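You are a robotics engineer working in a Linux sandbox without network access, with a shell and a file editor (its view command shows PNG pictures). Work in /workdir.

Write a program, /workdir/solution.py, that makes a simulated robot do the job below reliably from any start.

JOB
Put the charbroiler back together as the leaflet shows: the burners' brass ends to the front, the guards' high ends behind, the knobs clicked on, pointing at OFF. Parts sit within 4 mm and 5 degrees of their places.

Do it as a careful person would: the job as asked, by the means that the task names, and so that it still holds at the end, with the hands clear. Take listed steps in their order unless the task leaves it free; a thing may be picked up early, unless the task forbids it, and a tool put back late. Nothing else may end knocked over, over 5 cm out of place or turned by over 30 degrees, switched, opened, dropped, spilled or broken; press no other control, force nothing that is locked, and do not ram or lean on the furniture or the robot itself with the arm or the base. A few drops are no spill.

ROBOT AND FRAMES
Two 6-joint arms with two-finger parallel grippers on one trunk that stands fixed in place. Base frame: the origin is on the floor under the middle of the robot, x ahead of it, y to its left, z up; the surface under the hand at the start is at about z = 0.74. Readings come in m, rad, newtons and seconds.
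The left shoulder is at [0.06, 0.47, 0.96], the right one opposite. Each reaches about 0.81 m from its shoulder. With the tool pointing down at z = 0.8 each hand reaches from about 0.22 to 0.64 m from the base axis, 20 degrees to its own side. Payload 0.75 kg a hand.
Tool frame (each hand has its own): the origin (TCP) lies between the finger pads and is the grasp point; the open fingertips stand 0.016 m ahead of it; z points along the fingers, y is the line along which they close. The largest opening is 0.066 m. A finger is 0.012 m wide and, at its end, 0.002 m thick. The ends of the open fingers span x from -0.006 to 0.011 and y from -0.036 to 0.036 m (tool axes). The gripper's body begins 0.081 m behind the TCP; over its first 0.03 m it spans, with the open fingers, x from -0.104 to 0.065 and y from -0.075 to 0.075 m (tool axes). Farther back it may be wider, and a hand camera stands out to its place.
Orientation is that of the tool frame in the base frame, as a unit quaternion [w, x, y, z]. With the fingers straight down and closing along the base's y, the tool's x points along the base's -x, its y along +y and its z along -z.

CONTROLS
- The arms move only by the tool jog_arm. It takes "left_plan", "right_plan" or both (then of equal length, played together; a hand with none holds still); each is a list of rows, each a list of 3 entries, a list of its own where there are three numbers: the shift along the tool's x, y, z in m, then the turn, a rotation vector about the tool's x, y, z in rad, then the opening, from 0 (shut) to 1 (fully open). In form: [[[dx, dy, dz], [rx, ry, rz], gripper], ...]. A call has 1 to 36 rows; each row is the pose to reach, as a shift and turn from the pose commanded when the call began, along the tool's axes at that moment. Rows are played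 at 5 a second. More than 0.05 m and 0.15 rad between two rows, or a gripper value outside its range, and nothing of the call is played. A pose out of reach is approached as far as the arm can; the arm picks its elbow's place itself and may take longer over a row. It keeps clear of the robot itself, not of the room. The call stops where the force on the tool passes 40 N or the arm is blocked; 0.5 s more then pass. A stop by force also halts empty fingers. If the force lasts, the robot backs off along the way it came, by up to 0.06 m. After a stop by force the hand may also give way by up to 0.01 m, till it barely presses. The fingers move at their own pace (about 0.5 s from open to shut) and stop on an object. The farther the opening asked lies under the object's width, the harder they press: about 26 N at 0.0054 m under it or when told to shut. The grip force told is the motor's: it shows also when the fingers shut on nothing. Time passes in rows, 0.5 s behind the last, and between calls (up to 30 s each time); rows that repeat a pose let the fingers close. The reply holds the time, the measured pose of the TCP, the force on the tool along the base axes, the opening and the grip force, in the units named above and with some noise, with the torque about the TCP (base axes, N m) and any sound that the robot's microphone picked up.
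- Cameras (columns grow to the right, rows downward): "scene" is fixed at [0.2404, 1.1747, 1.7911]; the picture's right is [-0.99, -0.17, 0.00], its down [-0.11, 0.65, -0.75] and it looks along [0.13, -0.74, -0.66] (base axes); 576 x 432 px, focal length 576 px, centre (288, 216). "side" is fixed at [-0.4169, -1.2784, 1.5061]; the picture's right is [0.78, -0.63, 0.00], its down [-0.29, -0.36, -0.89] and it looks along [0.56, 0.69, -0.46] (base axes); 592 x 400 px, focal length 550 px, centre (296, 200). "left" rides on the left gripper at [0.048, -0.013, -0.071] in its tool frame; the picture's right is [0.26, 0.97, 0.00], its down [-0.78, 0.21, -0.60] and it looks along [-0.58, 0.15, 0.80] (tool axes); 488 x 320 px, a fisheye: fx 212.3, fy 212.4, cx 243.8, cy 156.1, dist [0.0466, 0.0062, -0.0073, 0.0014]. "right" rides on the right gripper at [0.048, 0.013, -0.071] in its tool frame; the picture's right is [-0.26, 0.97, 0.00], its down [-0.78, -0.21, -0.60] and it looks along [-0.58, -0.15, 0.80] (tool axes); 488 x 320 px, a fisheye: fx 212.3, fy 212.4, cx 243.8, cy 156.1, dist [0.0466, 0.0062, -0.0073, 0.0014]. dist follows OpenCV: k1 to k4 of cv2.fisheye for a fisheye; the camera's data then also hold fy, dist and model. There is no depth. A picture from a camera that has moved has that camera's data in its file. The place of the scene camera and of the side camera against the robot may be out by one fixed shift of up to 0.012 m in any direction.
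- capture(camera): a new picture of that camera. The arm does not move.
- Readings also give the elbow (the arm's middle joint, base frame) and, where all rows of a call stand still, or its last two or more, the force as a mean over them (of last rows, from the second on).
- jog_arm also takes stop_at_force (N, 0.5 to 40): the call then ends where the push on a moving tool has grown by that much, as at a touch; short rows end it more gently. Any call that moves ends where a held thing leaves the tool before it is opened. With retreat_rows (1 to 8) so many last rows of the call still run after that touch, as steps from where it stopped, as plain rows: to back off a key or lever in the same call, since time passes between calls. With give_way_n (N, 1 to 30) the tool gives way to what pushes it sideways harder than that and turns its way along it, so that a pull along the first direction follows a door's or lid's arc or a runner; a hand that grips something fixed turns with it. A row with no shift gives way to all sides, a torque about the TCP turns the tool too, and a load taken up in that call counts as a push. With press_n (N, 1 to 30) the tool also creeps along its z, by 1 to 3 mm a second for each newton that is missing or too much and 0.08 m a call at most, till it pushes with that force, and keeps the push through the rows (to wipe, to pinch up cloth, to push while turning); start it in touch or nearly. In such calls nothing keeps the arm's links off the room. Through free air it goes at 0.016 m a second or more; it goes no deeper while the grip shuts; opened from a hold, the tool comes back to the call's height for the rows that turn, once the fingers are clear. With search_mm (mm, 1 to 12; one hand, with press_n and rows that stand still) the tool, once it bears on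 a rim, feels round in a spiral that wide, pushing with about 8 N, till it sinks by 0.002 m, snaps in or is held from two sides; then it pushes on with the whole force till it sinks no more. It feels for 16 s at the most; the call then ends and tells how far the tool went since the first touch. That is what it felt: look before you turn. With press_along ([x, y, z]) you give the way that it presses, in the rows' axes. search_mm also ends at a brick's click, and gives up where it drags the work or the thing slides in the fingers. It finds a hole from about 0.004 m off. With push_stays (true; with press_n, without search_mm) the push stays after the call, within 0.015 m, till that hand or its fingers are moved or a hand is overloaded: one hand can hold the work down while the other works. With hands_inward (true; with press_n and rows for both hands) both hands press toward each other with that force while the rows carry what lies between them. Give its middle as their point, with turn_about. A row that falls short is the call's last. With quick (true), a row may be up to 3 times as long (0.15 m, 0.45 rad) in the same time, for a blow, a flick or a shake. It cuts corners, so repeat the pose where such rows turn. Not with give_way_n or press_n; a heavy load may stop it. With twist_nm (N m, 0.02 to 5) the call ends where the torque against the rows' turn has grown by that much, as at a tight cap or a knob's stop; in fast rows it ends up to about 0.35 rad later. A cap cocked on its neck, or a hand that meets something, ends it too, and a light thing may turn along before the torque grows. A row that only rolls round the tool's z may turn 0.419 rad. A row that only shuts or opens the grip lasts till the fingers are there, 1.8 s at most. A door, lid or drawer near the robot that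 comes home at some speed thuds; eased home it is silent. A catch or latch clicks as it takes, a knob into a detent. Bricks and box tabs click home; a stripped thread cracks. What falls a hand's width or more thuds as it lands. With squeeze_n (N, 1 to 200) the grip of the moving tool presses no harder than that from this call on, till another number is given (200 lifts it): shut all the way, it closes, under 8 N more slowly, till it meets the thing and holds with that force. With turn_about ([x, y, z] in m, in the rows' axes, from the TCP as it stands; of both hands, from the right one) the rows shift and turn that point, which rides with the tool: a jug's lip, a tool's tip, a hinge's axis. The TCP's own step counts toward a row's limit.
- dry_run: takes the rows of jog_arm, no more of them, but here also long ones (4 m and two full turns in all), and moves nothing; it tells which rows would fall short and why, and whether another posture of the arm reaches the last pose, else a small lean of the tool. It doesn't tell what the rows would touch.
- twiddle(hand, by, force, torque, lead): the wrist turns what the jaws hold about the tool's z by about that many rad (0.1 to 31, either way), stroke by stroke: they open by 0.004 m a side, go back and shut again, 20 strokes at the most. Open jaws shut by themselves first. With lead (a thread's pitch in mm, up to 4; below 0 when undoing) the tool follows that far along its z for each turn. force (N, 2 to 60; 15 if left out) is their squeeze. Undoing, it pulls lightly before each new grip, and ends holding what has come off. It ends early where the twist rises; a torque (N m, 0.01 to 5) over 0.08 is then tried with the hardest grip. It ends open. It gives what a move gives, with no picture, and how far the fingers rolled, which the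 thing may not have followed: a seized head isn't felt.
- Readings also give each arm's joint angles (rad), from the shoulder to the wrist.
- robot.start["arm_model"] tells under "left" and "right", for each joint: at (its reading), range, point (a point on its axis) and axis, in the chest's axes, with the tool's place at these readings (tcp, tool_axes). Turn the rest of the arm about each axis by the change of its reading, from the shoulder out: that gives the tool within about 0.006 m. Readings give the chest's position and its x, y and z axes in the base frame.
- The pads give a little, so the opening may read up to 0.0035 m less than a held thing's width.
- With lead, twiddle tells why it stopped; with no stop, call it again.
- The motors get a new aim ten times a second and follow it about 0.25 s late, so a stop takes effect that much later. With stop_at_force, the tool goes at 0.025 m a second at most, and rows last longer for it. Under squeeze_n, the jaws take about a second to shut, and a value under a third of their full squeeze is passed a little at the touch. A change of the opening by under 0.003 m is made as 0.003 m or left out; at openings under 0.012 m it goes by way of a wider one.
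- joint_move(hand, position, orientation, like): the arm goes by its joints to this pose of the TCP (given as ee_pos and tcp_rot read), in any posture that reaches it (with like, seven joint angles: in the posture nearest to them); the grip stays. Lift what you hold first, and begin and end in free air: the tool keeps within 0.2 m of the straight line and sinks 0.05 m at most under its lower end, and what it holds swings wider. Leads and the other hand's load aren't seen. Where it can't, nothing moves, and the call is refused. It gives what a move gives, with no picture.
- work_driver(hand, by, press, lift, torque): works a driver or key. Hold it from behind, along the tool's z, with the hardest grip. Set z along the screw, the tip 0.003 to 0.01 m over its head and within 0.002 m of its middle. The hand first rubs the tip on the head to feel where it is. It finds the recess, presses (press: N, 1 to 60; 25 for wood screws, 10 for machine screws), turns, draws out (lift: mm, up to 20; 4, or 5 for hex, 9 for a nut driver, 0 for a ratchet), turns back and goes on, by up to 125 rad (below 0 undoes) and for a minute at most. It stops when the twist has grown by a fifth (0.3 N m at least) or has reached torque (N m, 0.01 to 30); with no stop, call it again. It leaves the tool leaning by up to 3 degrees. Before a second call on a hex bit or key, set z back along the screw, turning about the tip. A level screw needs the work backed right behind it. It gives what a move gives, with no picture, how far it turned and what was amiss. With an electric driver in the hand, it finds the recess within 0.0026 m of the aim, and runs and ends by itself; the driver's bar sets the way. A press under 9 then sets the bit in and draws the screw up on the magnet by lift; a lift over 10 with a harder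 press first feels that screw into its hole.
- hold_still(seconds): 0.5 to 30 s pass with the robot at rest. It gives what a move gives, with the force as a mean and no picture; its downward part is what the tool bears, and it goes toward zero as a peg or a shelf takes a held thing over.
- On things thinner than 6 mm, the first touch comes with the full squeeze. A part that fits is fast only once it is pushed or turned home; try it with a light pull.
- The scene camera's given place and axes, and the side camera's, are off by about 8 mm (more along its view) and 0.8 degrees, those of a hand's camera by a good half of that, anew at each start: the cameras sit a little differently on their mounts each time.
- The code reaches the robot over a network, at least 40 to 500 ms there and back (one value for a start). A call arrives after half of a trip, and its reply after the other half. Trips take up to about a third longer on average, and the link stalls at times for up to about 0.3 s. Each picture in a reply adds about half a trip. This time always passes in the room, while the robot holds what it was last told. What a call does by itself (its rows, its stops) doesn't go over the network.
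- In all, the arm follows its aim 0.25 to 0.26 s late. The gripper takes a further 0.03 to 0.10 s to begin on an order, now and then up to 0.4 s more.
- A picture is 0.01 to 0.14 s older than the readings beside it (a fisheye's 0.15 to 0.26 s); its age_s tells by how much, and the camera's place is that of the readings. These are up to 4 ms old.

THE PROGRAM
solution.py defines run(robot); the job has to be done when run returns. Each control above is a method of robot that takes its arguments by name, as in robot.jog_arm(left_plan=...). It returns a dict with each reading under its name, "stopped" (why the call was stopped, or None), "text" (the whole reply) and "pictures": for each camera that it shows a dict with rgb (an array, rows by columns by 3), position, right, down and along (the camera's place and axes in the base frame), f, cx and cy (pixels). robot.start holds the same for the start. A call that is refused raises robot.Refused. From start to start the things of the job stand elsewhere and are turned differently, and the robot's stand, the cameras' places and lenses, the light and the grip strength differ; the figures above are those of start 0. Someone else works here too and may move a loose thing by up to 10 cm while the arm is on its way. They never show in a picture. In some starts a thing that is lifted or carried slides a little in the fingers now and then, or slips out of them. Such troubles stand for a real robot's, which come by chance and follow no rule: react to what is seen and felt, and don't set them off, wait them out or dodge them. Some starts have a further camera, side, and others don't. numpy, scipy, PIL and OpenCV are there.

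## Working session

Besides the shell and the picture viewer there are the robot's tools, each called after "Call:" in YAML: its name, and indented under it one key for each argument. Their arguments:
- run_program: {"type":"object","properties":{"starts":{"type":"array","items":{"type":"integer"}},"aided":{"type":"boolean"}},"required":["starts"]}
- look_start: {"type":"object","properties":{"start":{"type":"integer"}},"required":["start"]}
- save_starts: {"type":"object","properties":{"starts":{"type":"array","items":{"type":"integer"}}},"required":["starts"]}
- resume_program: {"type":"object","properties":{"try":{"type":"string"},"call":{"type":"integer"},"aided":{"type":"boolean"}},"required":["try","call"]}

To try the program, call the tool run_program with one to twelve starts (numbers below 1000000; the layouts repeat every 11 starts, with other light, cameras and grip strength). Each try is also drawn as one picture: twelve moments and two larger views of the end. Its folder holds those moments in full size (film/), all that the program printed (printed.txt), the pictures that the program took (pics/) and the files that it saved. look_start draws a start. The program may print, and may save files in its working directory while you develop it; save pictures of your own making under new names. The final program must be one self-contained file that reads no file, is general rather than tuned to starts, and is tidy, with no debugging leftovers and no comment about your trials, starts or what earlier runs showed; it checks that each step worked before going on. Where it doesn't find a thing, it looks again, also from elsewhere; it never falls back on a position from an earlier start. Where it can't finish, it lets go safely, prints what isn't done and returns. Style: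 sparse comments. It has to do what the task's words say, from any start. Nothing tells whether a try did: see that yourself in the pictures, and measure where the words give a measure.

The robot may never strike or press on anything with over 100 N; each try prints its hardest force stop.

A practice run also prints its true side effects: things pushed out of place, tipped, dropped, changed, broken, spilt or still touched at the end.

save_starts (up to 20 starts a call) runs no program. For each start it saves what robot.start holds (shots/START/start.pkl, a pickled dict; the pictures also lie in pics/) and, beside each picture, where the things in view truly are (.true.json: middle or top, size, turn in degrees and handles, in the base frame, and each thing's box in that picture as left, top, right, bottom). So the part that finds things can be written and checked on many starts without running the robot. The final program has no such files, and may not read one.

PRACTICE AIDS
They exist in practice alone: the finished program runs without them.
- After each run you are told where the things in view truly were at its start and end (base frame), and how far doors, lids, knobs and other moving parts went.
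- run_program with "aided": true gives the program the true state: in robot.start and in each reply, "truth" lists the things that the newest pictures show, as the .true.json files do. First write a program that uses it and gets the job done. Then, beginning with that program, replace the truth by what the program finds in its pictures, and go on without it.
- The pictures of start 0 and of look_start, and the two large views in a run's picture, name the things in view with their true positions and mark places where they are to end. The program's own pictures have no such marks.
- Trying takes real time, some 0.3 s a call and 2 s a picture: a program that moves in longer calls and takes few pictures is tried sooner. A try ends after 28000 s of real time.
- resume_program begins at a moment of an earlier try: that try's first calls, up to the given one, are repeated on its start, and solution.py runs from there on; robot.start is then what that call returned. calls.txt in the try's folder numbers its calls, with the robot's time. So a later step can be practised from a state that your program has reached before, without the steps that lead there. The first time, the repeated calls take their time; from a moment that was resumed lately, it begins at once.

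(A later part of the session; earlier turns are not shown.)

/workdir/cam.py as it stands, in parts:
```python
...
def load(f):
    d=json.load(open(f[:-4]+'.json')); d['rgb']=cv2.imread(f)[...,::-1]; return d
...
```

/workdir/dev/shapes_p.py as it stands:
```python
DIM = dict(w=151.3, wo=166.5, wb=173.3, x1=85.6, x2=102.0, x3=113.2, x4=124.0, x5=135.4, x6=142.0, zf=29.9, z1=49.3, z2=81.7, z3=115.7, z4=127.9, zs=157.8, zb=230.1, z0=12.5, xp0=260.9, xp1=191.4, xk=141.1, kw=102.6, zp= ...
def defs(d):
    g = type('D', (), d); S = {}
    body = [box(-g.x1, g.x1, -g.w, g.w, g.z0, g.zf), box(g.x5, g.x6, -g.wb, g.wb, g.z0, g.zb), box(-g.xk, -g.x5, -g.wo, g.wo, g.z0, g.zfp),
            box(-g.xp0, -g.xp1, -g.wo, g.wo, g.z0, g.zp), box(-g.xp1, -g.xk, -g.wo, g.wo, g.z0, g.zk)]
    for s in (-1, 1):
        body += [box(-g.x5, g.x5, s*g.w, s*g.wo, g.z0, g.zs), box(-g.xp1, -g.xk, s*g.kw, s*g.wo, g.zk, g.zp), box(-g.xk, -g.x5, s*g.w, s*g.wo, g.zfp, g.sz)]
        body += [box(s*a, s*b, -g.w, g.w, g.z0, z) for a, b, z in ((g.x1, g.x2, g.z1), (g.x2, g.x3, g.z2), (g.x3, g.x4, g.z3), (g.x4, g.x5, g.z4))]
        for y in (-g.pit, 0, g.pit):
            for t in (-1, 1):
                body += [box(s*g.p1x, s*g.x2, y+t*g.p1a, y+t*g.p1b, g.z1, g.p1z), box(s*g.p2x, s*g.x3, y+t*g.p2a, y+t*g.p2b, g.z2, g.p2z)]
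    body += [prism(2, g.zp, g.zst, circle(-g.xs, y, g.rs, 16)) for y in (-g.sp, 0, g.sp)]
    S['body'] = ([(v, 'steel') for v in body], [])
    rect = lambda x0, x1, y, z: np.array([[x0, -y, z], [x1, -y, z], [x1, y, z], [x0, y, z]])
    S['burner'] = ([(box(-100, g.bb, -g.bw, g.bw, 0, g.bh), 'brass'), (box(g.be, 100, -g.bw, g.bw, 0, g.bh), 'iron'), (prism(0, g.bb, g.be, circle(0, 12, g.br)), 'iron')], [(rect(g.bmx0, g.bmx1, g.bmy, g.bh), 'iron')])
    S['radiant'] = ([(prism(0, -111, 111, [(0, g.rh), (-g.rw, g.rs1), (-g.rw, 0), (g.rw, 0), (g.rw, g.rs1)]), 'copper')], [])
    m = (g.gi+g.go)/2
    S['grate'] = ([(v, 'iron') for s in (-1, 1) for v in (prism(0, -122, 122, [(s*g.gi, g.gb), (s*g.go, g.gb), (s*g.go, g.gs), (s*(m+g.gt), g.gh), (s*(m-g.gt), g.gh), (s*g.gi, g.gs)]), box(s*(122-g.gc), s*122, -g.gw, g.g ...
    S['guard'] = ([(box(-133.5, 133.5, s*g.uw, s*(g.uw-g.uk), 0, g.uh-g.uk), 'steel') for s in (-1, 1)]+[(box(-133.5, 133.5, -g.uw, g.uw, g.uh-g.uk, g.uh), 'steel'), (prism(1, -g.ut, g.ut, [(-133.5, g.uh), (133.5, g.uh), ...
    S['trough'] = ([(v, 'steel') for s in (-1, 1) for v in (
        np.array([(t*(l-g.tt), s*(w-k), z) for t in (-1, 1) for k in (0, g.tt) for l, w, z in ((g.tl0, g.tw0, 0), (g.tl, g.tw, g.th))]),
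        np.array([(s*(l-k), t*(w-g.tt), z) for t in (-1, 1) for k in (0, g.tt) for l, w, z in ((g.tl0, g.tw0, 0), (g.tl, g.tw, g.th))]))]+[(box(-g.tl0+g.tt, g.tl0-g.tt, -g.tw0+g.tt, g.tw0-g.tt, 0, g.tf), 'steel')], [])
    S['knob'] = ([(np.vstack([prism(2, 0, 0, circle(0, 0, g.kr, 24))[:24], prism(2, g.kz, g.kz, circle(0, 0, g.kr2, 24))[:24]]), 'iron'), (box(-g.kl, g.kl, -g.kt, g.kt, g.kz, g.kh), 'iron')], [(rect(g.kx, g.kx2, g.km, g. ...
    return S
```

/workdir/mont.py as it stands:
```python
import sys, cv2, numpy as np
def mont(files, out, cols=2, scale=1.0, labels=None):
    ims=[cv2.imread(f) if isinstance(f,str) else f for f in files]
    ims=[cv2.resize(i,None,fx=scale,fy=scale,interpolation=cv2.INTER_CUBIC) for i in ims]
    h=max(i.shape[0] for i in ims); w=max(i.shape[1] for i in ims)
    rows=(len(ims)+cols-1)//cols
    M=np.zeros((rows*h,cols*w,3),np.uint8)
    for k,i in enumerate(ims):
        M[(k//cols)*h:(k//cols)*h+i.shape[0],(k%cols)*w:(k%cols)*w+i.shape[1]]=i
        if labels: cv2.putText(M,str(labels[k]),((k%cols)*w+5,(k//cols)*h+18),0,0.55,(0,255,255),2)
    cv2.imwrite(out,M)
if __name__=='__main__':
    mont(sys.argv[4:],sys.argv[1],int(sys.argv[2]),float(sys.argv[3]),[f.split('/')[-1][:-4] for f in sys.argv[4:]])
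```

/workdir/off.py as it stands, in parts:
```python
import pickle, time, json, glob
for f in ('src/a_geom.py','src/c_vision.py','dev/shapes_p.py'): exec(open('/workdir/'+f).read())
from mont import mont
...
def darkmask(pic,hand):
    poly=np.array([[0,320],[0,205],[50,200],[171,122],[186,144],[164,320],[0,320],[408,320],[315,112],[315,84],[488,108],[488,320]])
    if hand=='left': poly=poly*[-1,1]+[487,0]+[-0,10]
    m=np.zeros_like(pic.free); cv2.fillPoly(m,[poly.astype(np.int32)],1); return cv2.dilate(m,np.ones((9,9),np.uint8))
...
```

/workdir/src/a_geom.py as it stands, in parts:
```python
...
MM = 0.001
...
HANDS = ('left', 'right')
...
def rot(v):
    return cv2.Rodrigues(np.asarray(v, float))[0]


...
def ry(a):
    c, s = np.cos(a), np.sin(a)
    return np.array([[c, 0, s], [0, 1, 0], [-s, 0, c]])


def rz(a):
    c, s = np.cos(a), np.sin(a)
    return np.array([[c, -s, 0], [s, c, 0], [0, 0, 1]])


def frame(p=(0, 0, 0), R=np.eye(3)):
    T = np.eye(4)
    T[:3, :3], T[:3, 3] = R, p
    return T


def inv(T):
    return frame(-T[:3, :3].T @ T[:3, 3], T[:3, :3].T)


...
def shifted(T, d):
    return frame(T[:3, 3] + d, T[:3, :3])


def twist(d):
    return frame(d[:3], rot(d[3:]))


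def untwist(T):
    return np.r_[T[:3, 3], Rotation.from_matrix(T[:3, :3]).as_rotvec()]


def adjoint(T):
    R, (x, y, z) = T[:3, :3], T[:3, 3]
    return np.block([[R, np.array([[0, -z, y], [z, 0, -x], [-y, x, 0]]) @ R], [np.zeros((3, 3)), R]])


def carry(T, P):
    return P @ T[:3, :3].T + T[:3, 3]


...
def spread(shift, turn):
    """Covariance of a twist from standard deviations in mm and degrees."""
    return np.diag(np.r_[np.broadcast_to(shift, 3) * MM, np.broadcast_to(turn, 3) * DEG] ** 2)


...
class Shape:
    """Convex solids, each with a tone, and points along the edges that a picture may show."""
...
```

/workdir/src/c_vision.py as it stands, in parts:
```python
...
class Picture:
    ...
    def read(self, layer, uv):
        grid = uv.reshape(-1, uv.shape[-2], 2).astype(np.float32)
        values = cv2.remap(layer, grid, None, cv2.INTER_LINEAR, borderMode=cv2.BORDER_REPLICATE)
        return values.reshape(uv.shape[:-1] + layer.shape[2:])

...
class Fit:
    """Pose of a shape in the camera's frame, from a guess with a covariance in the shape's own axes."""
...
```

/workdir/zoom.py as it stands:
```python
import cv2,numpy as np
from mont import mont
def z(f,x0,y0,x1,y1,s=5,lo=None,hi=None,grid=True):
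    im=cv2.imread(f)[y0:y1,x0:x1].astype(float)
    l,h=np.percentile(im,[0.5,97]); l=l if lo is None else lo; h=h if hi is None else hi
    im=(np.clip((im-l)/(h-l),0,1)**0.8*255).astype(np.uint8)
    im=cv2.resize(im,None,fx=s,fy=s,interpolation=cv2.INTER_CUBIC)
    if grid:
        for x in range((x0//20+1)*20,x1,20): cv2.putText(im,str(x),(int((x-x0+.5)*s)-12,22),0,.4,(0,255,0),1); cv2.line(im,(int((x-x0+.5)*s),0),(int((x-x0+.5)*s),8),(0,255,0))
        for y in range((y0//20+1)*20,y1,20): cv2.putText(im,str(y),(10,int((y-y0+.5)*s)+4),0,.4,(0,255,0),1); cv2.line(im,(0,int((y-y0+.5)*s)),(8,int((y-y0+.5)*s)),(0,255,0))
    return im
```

```bash
cd /workdir; python - <<'E'
import pickle
s=open('dev/shapes_p.py').read()
dim,cams,poses=pickle.load(open('ba2.pkl','rb'))
dim.update(x6=136.5,uk=1.5,tt=1.,tf=3.)
s='DIM = dict('+', '.join('%s=%.1f'%kv for kv in dim.items())+')\n'+s[s.index('def defs'):]
open('dev/shapes_p.py','w').write(s)
E
cat > ba3.py <<'E'
exec(open('off.py').read())
objs,V=pickle.load(open('ba1.pkl','rb')); dim,cams,poses=pickle.load(open('ba2.pkl','rb'))
D=defs(DIM)
scene=Shape([(carry(T,v*MM)/MM,t) for (k,_),T in zip(objs,poses) for v,t in D[k][0]],step=3*MM)
out=[]
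for (h,d,r,_,_),C in zip(V,cams):
    pic=Picture(d); pic.free[darkmask(pic,h)>0]=0; A=adjoint(C)
    f=Fit(pic,scene,inv(C),A@spread(3,1)@A.T,backlit=True,tries=0)
    out.append((h,{k:v for k,v in r.items() if k not in('pictures','truth')},pic.pose,inv(f.pose),A.T@f.info@A))
pickle.dump(out,open('ba3.pkl','wb'))
E
python ba3.py; cat > arm1.py <<'E'
exec(open('off.py').read())
import sys
SHO={'left':np.array([.06,.47,.96]),'right':np.array([.06,-.47,.96])}
MIR={'left':np.array([-1,1,1,-1,1,-1.]),'right':np.ones(6)}
L1,A1,L2,L3=.3059,.196,.3,.1997
def chain(h,q):
    B=rz(q[0]); F=B@ry(q[1]+q[2]); G=F@rz(q[3]); R=G@ry(q[4])@rz(q[5])
    s=SHO[h]; e=s+B@ry(q[1]+A1)[:,2]*L1; w=e+F[:,2]*L2
    return frame(w+R[:,2]*L3,R),np.array([s,s,e,w,w,w]),np.array([[0,0,1],B[:,1],B[:,1],F[:,2],G[:,1],R[:,2]])
def grav(h,q):
    T,P,A=chain(h,q); ms=[(1.5,(P[0]+P[2])/2,2),(1.0,(P[2]+P[3])/2,3),(.9,T[:3,3]-T[:3,2]*.13,6)]
    return np.array([sum(m*A[j]@np.cross(c-P[j],[0,0,-9.81]) for m,c,n in ms if j<n) for j in range(6)])
data=pickle.load(open('ba3.pkl','rb'))
from scipy.optimize import least_squares
for h in HANDS:
    Ds=[d for d in data if d[0]==h]
    Q=[np.array(d[1][h+'_joint angles'])[[0,1,3,4,5,6]]*MIR[h] for d in Ds]
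    M0=[inv(chain(h,q)[0])@d[2] for q,d in zip(Q,Ds)]
    G=np.array([grav(h,q) for q in Q]); print(h,len(Ds),'tau range',G.min(0),G.max(0))
    Ws=[np.linalg.cholesky(np.linalg.inv(np.linalg.inv(d[4]+1e-3*np.eye(6))+spread(.4,.1))).T for d in Ds]
    def res(x,use,raw=False):
        o=[]
        for q,d,m,g,W in zip(Q,Ds,M0,G,Ws):
            dq=x[:6]+use[0]*x[12:18]*g+use[1]*x[18:24]*np.tanh(g/.1)+use[3]*x[30:36]*q+use[4]*(x[36:42]*np.sin(q)+x[42:48]*np.cos(q))
            T=chain(h,q+dq)[0]; T=shifted(T,use[2]*x[24:27]); T[:3,:3]=T[:3,:3]
            if use[2]: Rb=rot([x[27],x[28],0]); T=frame(SHO[h]+Rb@(T[:3,3]-SHO[h]),Rb@T[:3,:3])
            e=untwist(inv(T@m@twist(x[6:12]))@d[3]); o.append(e if raw else W@e)
        return np.array(o) if raw else np.r_[np.concatenate(o),x/.05]
    for use in [(0,0,0,0,0),(1,0,0,0,0),(0,1,0,0,0),(0,0,1,0,0),(0,0,0,1,0),(0,0,0,0,1),(1,0,1,0,0),(1,0,1,1,0),(1,1,1,0,1)]:
        s=least_squares(res,np.zeros(48),args=(use,),loss='soft_l1',f_scale=2); e=res(s.x,use,True)*[1e3,1e3,1e3,57,57,57]
        print(use,'cost %.0f'%s.cost,'mad',(1.48*np.median(abs(e),0)).round(2),'off',(s.x[:6]*57).round(1),'mount',(s.x[6:12]*[1e3,1e3,1e3,57,57,57]).round(1))
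        for u,n,v in zip(use,('comp deg/Nm','lash','base mm/mrad','gain deg/rad','sin'),(s.x[12:18]*57,s.x[18:24]*57,s.x[24:29]*1e3,s.x[30:36]*57,s.x[36:48]*57)):
            if u: print('      ',n,v.round(2))
E
python arm1.py
```

```text
left 30 tau range [ 0.     3.09   2.577 -0.103 -0.163 -0.   ] [ 0.    10.407  4.378  0.395  0.161  0.   ]
(0, 0, 0, 0, 0) cost 210 mad [1.29 0.84 1.33 0.11 0.09 0.22] off [-1.4 -0.3  0.1  3.3 -0.8 -3.5] mount [ 4.7 -2.5 -6.2 -0.8 -2.1  3. ]
(1, 0, 0, 0, 0) cost 179 mad [1.12 0.86 1.28 0.11 0.12 0.19] off [-1.5 -0.7  0.3  3.3 -0.7 -2.1] mount [ 3.3 -2.9 -6.  -0.8 -1.2  1.8]
       comp deg/Nm [ 0.    0.05 -0.06  0.43 -0.57  0.  ]
(0, 1, 0, 0, 0) cost 206 mad [1.26 0.81 1.26 0.11 0.09 0.2 ] off [-1.4 -0.2  0.1  3.3 -0.7 -3.1] mount [ 4.3 -2.7 -6.  -0.8 -1.8  2.7]
       lash [ 0.   -0.15  0.06  0.09 -0.11  0.  ]
(0, 0, 1, 0, 0) cost 40 mad [0.55 0.33 0.35 0.1  0.08 0.07] off [-1.   0.1 -0.4  3.2 -0.7  0.2] mount [ 1.6 -1.  -7.8 -0.7 -0.3  0.4]
       base mm/mrad [-4.14 -2.48 -1.51  3.55 -0.57]
(0, 0, 0, 1, 0) cost 166 mad [1.01 0.68 0.97 0.11 0.16 0.21] off [-1.4 -0.4  0.1  3.3 -1.  -3.7] mount [ 4.9 -2.4 -6.1 -0.8 -2.2  3.1]
       gain deg/rad [ 0.25  0.34  0.04 -0.17  0.18  0.02]
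(0, 0, 0, 0, 1) cost 161 mad [0.97 0.65 1.12 0.12 0.14 0.23] off [-1.3 -1.3  0.9  3.9 -1.6 -3.2] mount [ 4.3 -2.3 -6.3 -0.8 -1.8  2.7]
       sin [ 0.29  0.48 -0.68  0.12  0.6   0.06 -0.06  0.93  0.26 -0.61  0.38 -0.01]
(1, 0, 1, 0, 0) cost 36 mad [0.56 0.28 0.25 0.04 0.09 0.07] off [-1.   0.  -0.3  3.2 -0.6  0.6] mount [ 1.2 -0.7 -8.1 -0.7  0.   0. ]
       comp deg/Nm [-0.    0.01 -0.03 -0.16 -0.51  0.  ]
       base mm/mrad [-4.   -2.53 -2.16  3.94 -0.66]
(1, 0, 1, 1, 0) cost 31 mad [0.44 0.29 0.23 0.06 0.07 0.08] off [-1.   0.6 -1.1  3.2 -0.7  0.4] mount [ 1.5 -1.1 -7.7 -0.7 -0.1  0.2]
       comp deg/Nm [-0.   -0.1   0.12  0.82 -0.49  0.  ]
       base mm/mrad [-3.95 -2.57 -1.18  3.79 -0.6 ]
       gain deg/rad [ 0.02  0.88  0.17  0.39 -0.02  0.01]
(1, 1, 1, 0, 1) cost 30 mad [0.45 0.29 0.19 0.06 0.06 0.08] off [-1.   0.2 -0.4  3.4 -0.4  0.3] mount [ 1.5 -1.1 -7.7 -0.7 -0.2  0.2]
       comp deg/Nm [ 0.   -0.09  0.14  0.57 -0.1   0.  ]
       lash [-0.    0.22 -0.4  -0.02 -0.07  0.  ]
       base mm/mrad [-4.04 -2.53 -1.13  4.07 -0.15]
       sin [-0.01  0.91 -0.13  0.43 -0.27  0.01  0.05  0.07 -0.16 -0.27 -0.15  0.01]
right 43 tau range [ 0.     4.678  2.462 -0.35  -0.292 -0.   ] [ 0.    10.917  4.27   0.132  0.178  0.   ]
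(0, 0, 0, 0, 0) cost 1265 mad [3.55 4.42 2.6  0.13 0.11 0.17] off [ 0.  -1.4  1.9  0.7 -3.1 -0.1] mount [ 1.2  1.3  6.8 -0.2 -2.1  2.9]
(1, 0, 0, 0, 0) cost 1245 mad [3.21 4.27 2.49 0.19 0.11 0.17] off [ 0.  -1.7  2.1  0.8 -3.   0. ] mount [ 1.1  0.9  7.5 -0.2 -2.1  2.7]
       comp deg/Nm [ 0.    0.03 -0.07  1.68  0.22  0.  ]
(0, 1, 0, 0, 0) cost 1251 mad [3.22 4.29 2.47 0.16 0.13 0.13] off [ 0.  -0.7  0.9  0.8 -3.1  0.1] mount [ 1.   1.3  7.  -0.2 -2.   2.7]
       lash [-0.   -0.68  0.94  0.34  0.02  0.  ]
(0, 0, 1, 0, 0) cost 346 mad [0.49 0.69 0.45 0.11 0.13 0.08] off [-0.2 -0.1 -0.   0.6 -2.6  1.1] mount [ 0.6  1.2  7.4 -0.2 -1.3  1.8]
       base mm/mrad [-9.09 -0.41  0.34  1.33  1.94]
(0, 0, 0, 1, 0) cost 901 mad [1.44 1.63 1.05 0.16 0.42 0.59] off [-0.2 -1.7  1.6  0.7 -2.4  0.8] mount [ 0.8 -0.5  9.5 -0.2 -1.6  2.1]
       gain deg/rad [ 0.85  0.52 -0.01 -1.09 -0.09 -0.01]
(0, 0, 0, 0, 1) cost 884 mad [1.45 1.58 1.03 0.22 0.42 0.67] off [-0.4 -3.6  2.3  1.2 -3.5  0.9] mount [ 0.8 -0.5  9.6 -0.2 -1.6  2.1]
       sin [ 0.96  1.23 -0.78 -1.18  0.91  0.09  0.15  1.75  0.02 -0.52  0.43 -0.07]
(1, 0, 1, 0, 0) cost 335 mad [0.41 0.68 0.43 0.11 0.12 0.09] off [-0.2  0.   0.2  0.7 -2.6  1.4] mount [ 0.4  1.4  7.1 -0.2 -1.2  1.6]
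       comp deg/Nm [ 0.   -0.01 -0.06  0.02 -0.45 -0.  ]
       base mm/mrad [-9.07 -0.7   0.14  0.67  1.69]
(1, 0, 1, 1, 0) cost 327 mad [0.5  0.59 0.53 0.11 0.11 0.09] off [-0.2  0.8 -0.2  0.7 -2.9  1.2] mount [ 0.5  1.4  7.1 -0.2 -1.2  1.6]
       comp deg/Nm [-0.   -0.13  0.01  0.6  -0.44  0.  ]
       base mm/mrad [-9.73 -0.78  1.33  0.09  1.56]
       gain deg/rad [-0.11  0.71  0.02  0.29  0.08  0.  ]
(1, 1, 1, 0, 1) cost 325 mad [0.49 0.56 0.52 0.11 0.11 0.09] off [-0.2  0.4  0.   0.1 -3.3  1.2] mount [ 0.5  1.4  7.  -0.2 -1.2  1.7]
       comp deg/Nm [-0.   -0.13  0.01  0.54  0.27  0.  ]
       lash [ 0.    0.4   0.03  0.05 -0.16  0.  ]
       base mm/mrad [-9.73 -0.74  1.4   0.23  1.55]
       sin [-0.12  0.79 -0.17  0.56  0.54  0.    0.01  0.06 -0.01  0.58  0.09  0.01]
```

```bash
cd /workdir
cat > t.py <<'E'
from zoom import *
d='runs/005_start0/pics/'
mont([z(d+'217_left.png',0,80,488,320,3,10,150),z(d+'158_right.png',0,70,488,320,3,10,150),z(d+'167_right.png',0,70,488,320,3,10,150)],'view/a.png',1)
mont([d+'%s.png'%n for n in ('173_right','171_right','303_left','306_left','309_left','311_left')],'view/b.png',2,1.8)
E
python t.py
```

```text
(no output)
```

View /workdir/view/a.png

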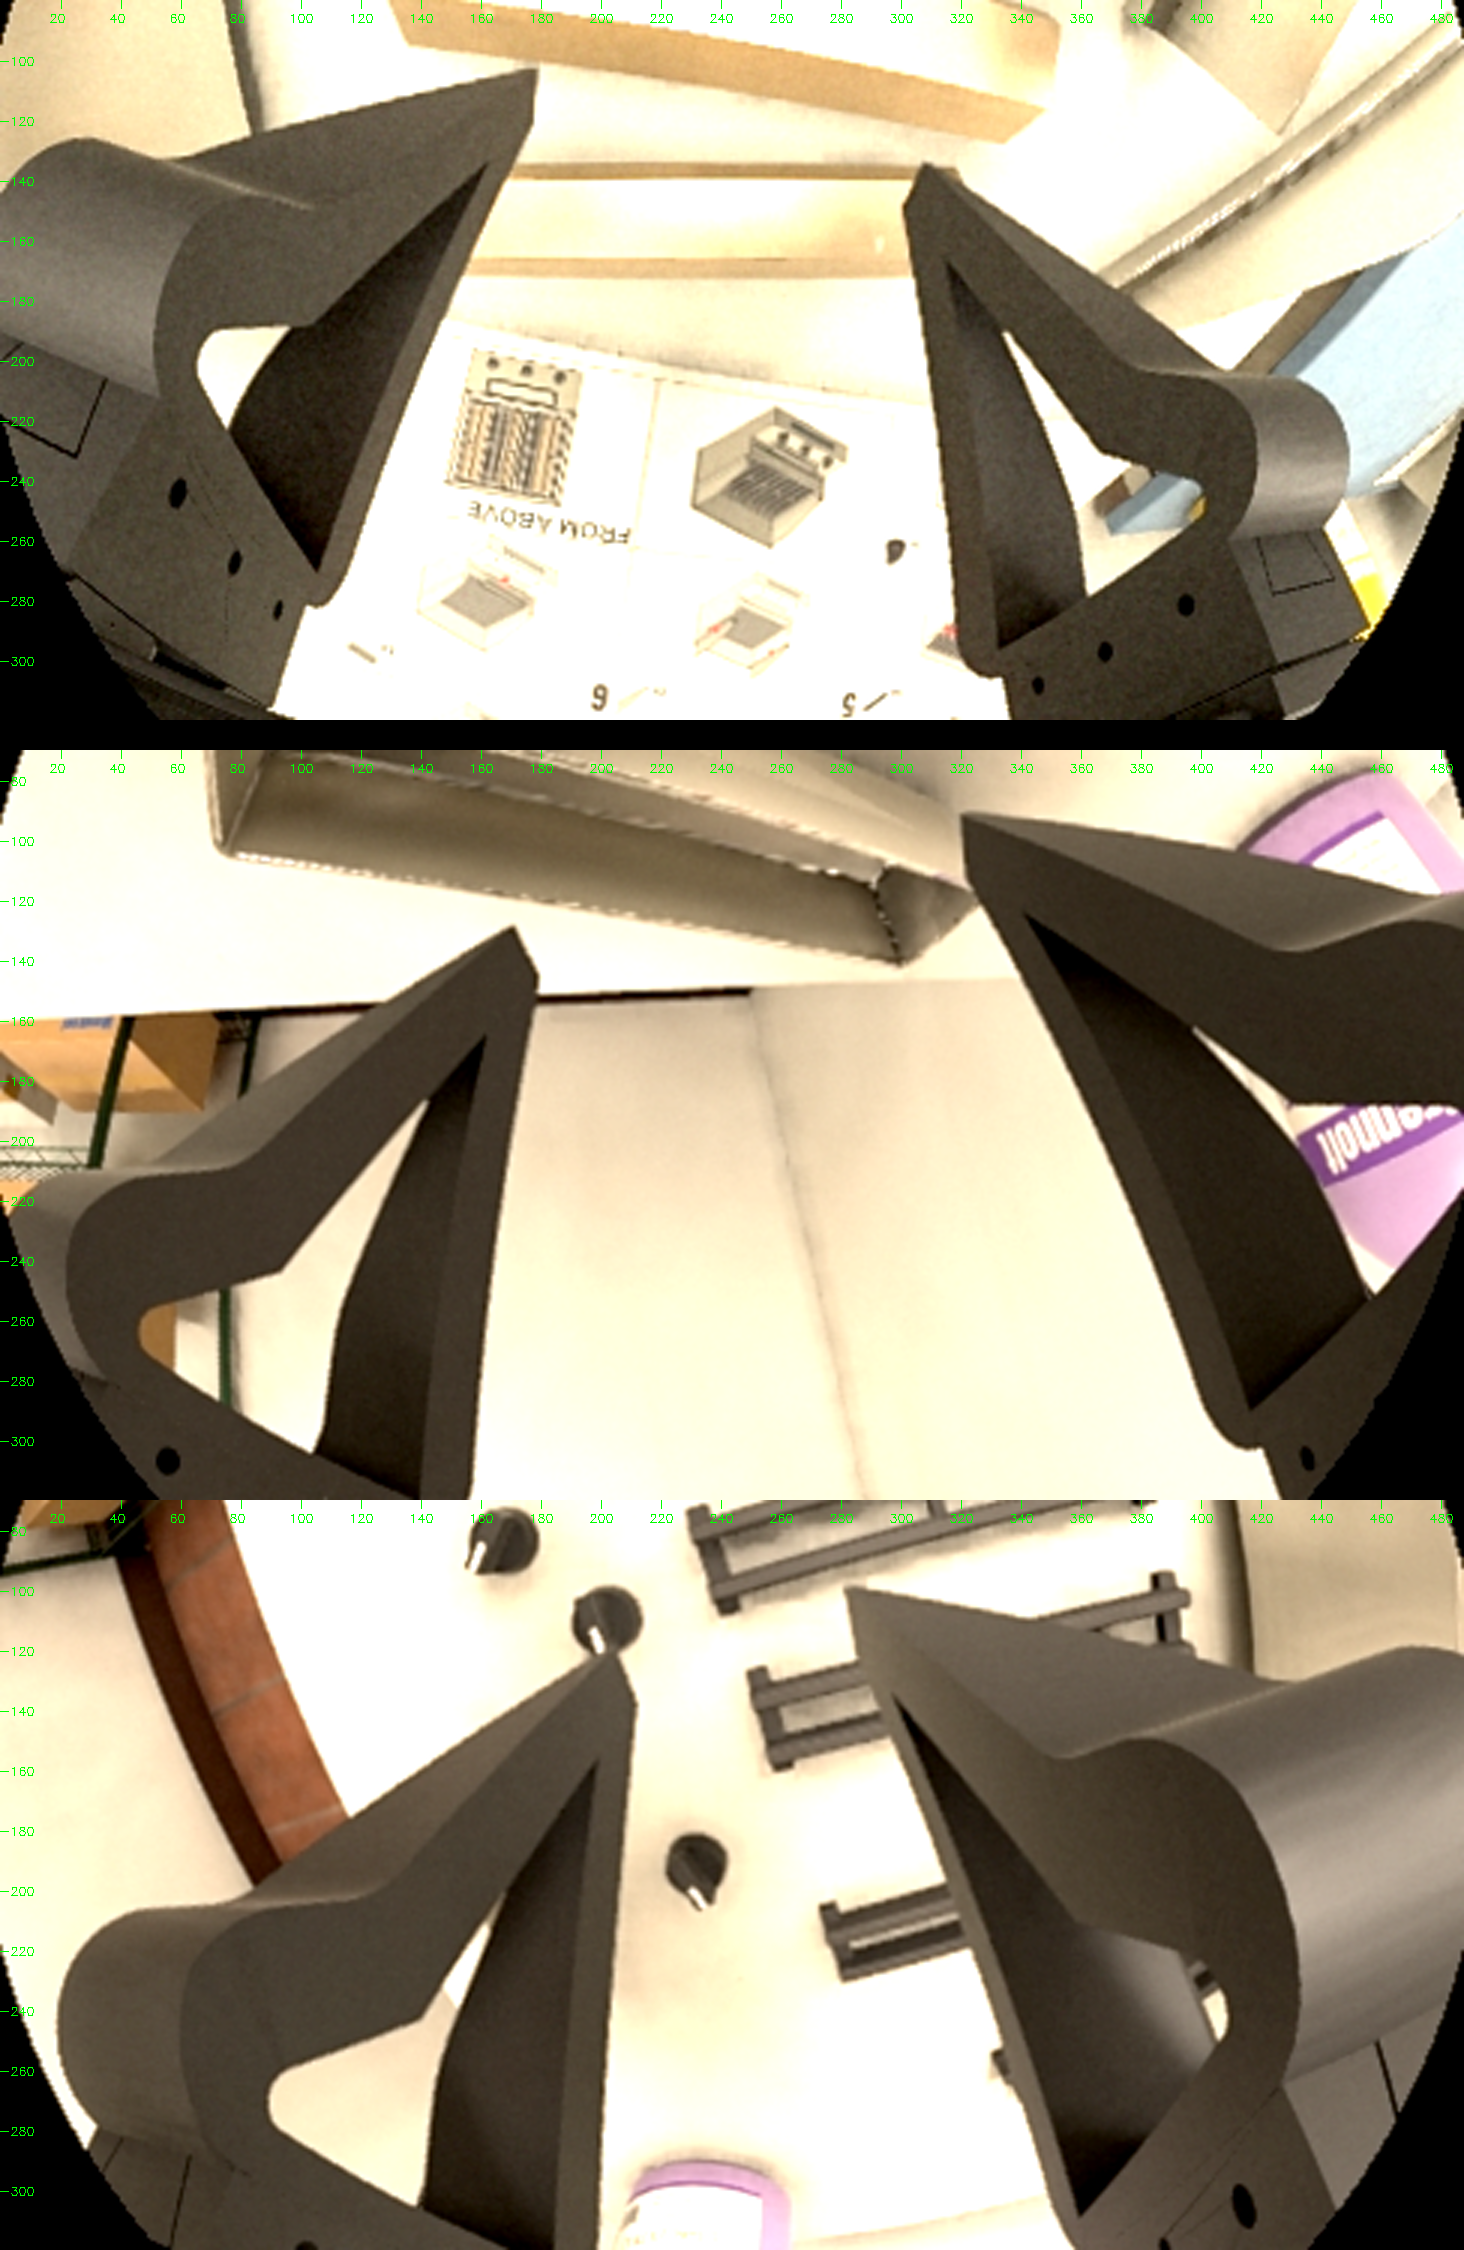

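View /workdir/view/b.png

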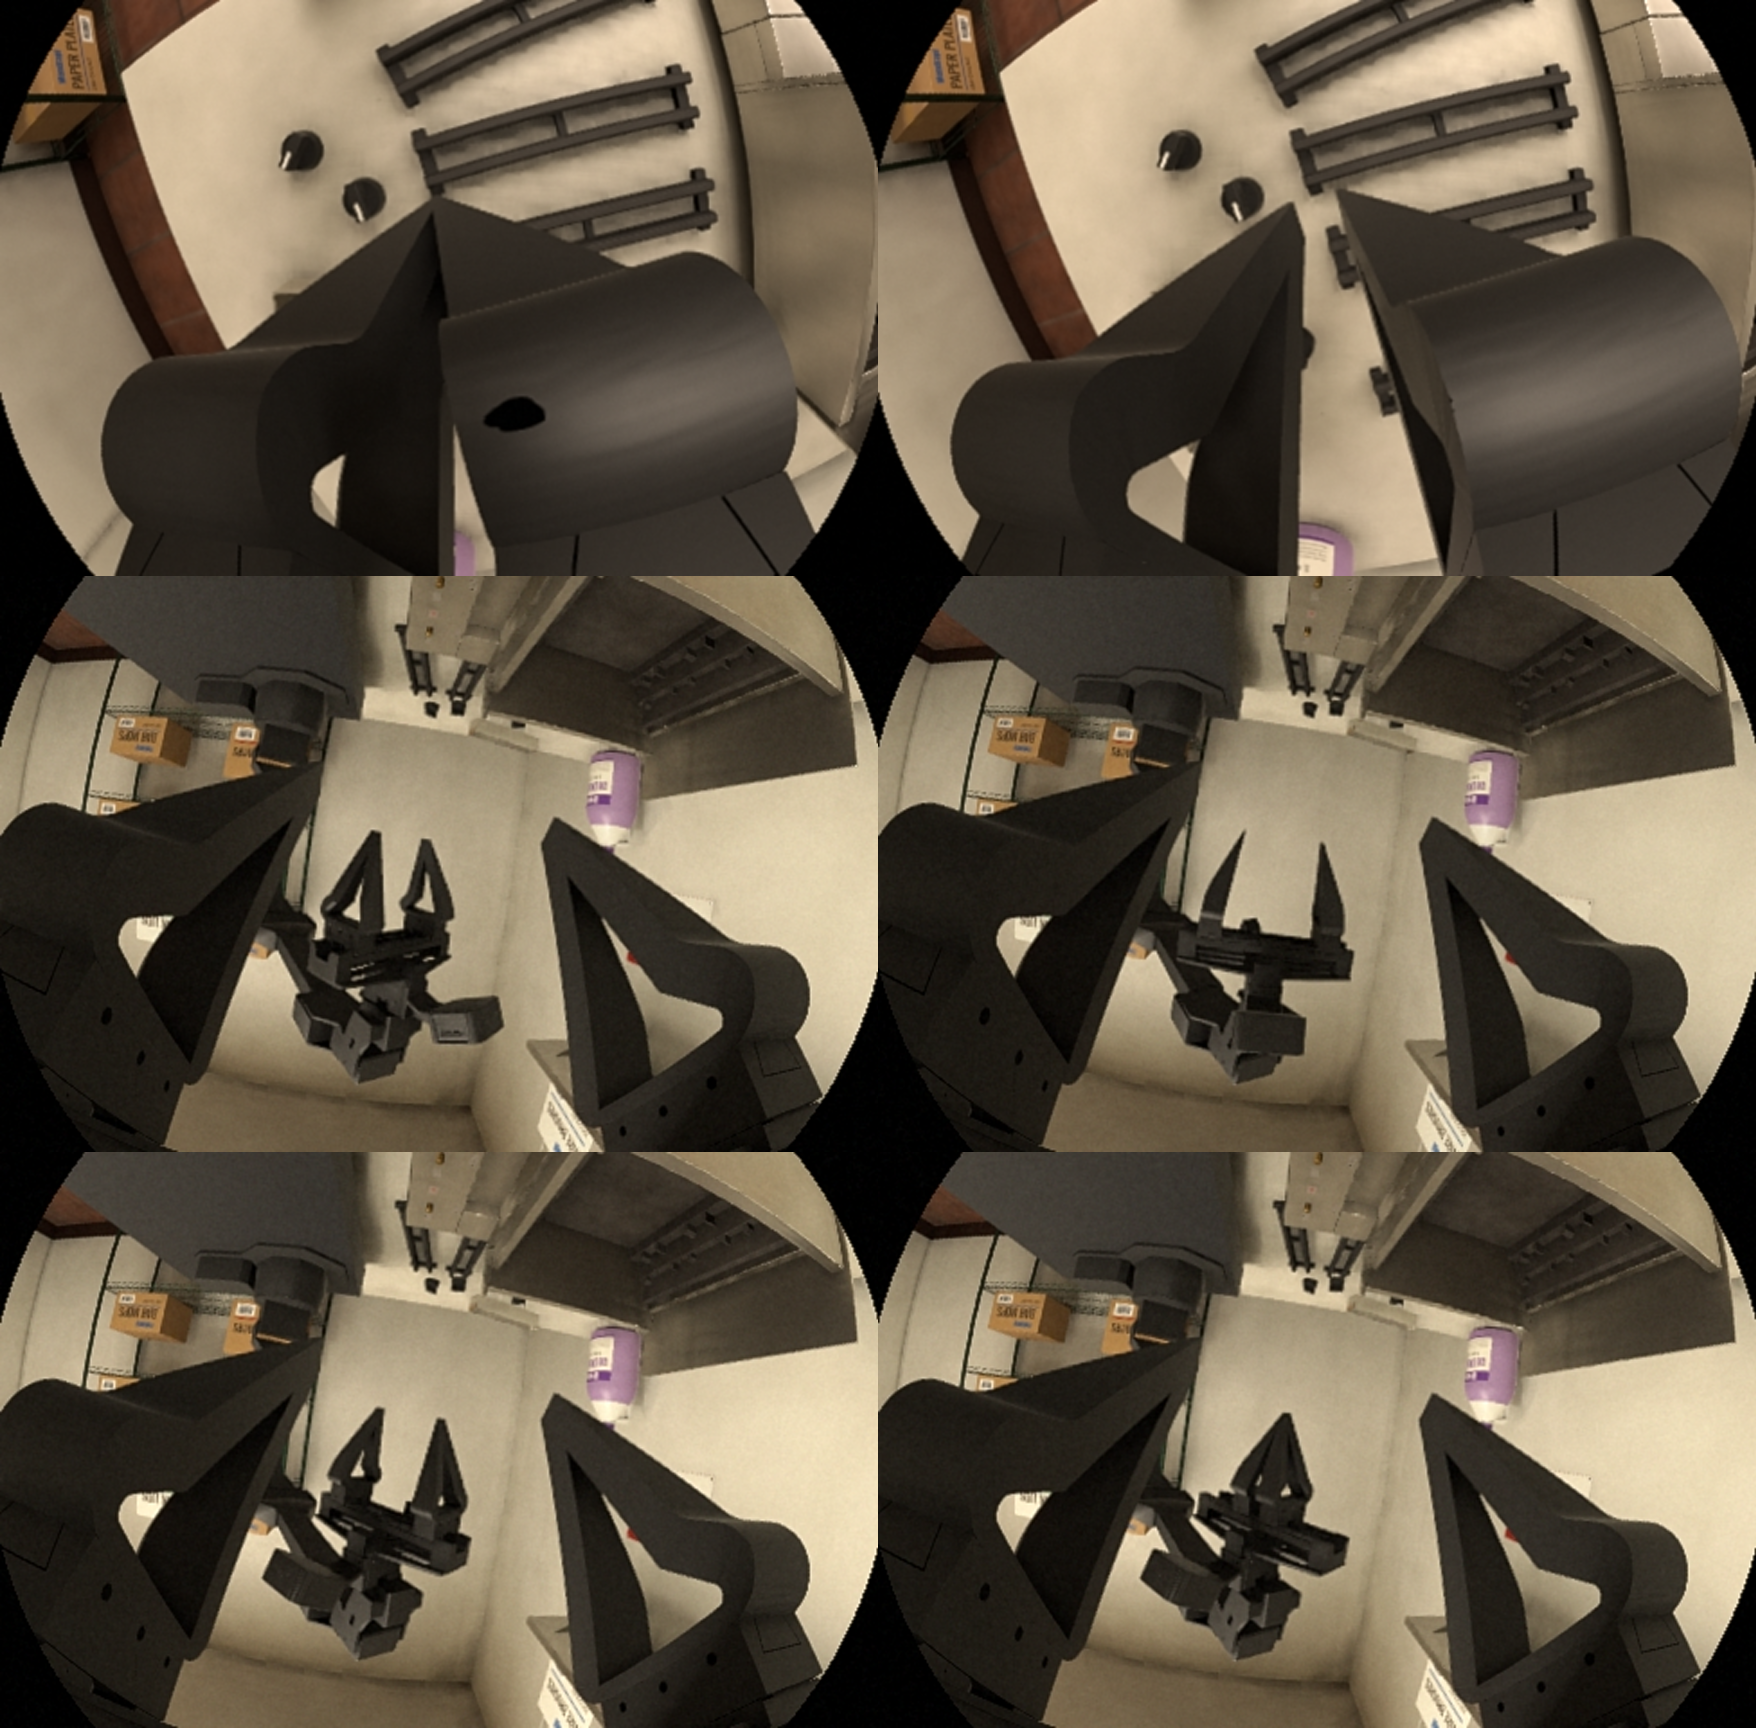

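Call:
save_starts:
  starts: [20,21,22,23,24,25,26,27,28,29,30,31,32,33,34,35,36,37,38,39]

```text
shots/20: start.pkl, pics/000_scene.true.json, pics/000_right.true.json, pics/000_left.true.json, pics/000_side.true.json
shots/21: start.pkl, pics/000_scene.true.json, pics/000_right.true.json, pics/000_left.true.json, pics/000_side.true.json
shots/22: start.pkl, pics/000_scene.true.json, pics/000_right.true.json, pics/000_left.true.json, pics/000_side.true.json
shots/23: start.pkl, pics/000_scene.true.json, pics/000_right.true.json, pics/000_left.true.json, pics/000_side.true.json
shots/24: start.pkl, pics/000_scene.true.json, pics/000_right.true.json, pics/000_left.true.json, pics/000_side.true.json
shots/25: start.pkl, pics/000_scene.true.json, pics/000_right.true.json, pics/000_left.true.json, pics/000_side.true.json
shots/26: start.pkl, pics/000_scene.true.json, pics/000_right.true.json, pics/000_left.true.json, pics/000_side.true.json
shots/27: start.pkl, pics/000_scene.true.json, pics/000_right.true.json, pics/000_left.true.json, pics/000_side.true.json
shots/28: start.pkl, pics/000_scene.true.json, pics/000_right.true.json, pics/000_left.true.json, pics/000_side.true.json
shots/29: start.pkl, pics/000_scene.true.json, pics/000_right.true.json, pics/000_left.true.json, pics/000_side.true.json
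shots/30: start.pkl, pics/000_scene.true.json, pics/000_right.true.json, pics/000_left.true.json, pics/000_side.true.json
shots/31: start.pkl, pics/000_scene.true.json, pics/000_right.true.json, pics/000_left.true.json, pics/000_side.true.json
shots/32: start.pkl, pics/000_scene.true.json, pics/000_right.true.json, pics/000_left.true.json, pics/000_side.true.json
shots/33: start.pkl, pics/000_scene.true.json, pics/000_right.true.json, pics/000_left.true.json, pics/000_side.true.json
shots/34: start.pkl, pics/000_scene.true.json, pics/000_right.true.json, pics/000_left.true.json, pics/000_side.true.json
shots/35: start.pkl, pics/000_scene.true.json, pics/000_right.true.json, pics/000_left.true.json, pics/000_side.true.json
shots/36: start.pkl, pics/000_scene.true.json, pics/000_right.true.json, pics/000_left.true.json, pics/000_side.true.json
shots/37: start.pkl, pics/000_scene.true.json, pics/000_right.true.json, pics/000_left.true.json, pics/000_side.true.json
shots/38: start.pkl, pics/000_scene.true.json, pics/000_right.true.json, pics/000_left.true.json, pics/000_side.true.json
shots/39: start.pkl, pics/000_scene.true.json, pics/000_right.true.json, pics/000_left.true.json, pics/000_side.true.json
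```

Call:
save_starts:
  starts: [40,41,42,43,44,45,46,47,48,49,50,51,52,53,54,55,56,57,58,59]

```text
shots/40: start.pkl, pics/000_scene.true.json, pics/000_right.true.json, pics/000_left.true.json, pics/000_side.true.json
shots/41: start.pkl, pics/000_scene.true.json, pics/000_right.true.json, pics/000_left.true.json, pics/000_side.true.json
shots/42: start.pkl, pics/000_scene.true.json, pics/000_right.true.json, pics/000_left.true.json, pics/000_side.true.json
shots/43: start.pkl, pics/000_scene.true.json, pics/000_right.true.json, pics/000_left.true.json, pics/000_side.true.json
shots/44: start.pkl, pics/000_scene.true.json, pics/000_right.true.json, pics/000_left.true.json, pics/000_side.true.json
shots/45: start.pkl, pics/000_scene.true.json, pics/000_right.true.json, pics/000_left.true.json, pics/000_side.true.json
shots/46: start.pkl, pics/000_scene.true.json, pics/000_right.true.json, pics/000_left.true.json, pics/000_side.true.json
shots/47: start.pkl, pics/000_scene.true.json, pics/000_right.true.json, pics/000_left.true.json, pics/000_side.true.json
shots/48: start.pkl, pics/000_scene.true.json, pics/000_right.true.json, pics/000_left.true.json, pics/000_side.true.json
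shots/49: start.pkl, pics/000_scene.true.json, pics/000_right.true.json, pics/000_left.true.json, pics/000_side.true.json
shots/50: start.pkl, pics/000_scene.true.json, pics/000_right.true.json, pics/000_left.true.json, pics/000_side.true.json
shots/51: start.pkl, pics/000_scene.true.json, pics/000_right.true.json, pics/000_left.true.json, pics/000_side.true.json
shots/52: start.pkl, pics/000_scene.true.json, pics/000_right.true.json, pics/000_left.true.json, pics/000_side.true.json
shots/53: start.pkl, pics/000_scene.true.json, pics/000_right.true.json, pics/000_left.true.json, pics/000_side.true.json
shots/54: start.pkl, pics/000_scene.true.json, pics/000_right.true.json, pics/000_left.true.json, pics/000_side.true.json
shots/55: start.pkl, pics/000_scene.true.json, pics/000_right.true.json, pics/000_left.true.json, pics/000_side.true.json
shots/56: start.pkl, pics/000_scene.true.json, pics/000_right.true.json, pics/000_left.true.json, pics/000_side.true.json
shots/57: start.pkl, pics/000_scene.true.json, pics/000_right.true.json, pics/000_left.true.json, pics/000_side.true.json
shots/58: start.pkl, pics/000_scene.true.json, pics/000_right.true.json, pics/000_left.true.json, pics/000_side.true.json
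shots/59: start.pkl, pics/000_scene.true.json, pics/000_right.true.json, pics/000_left.true.json, pics/000_side.true.json
```

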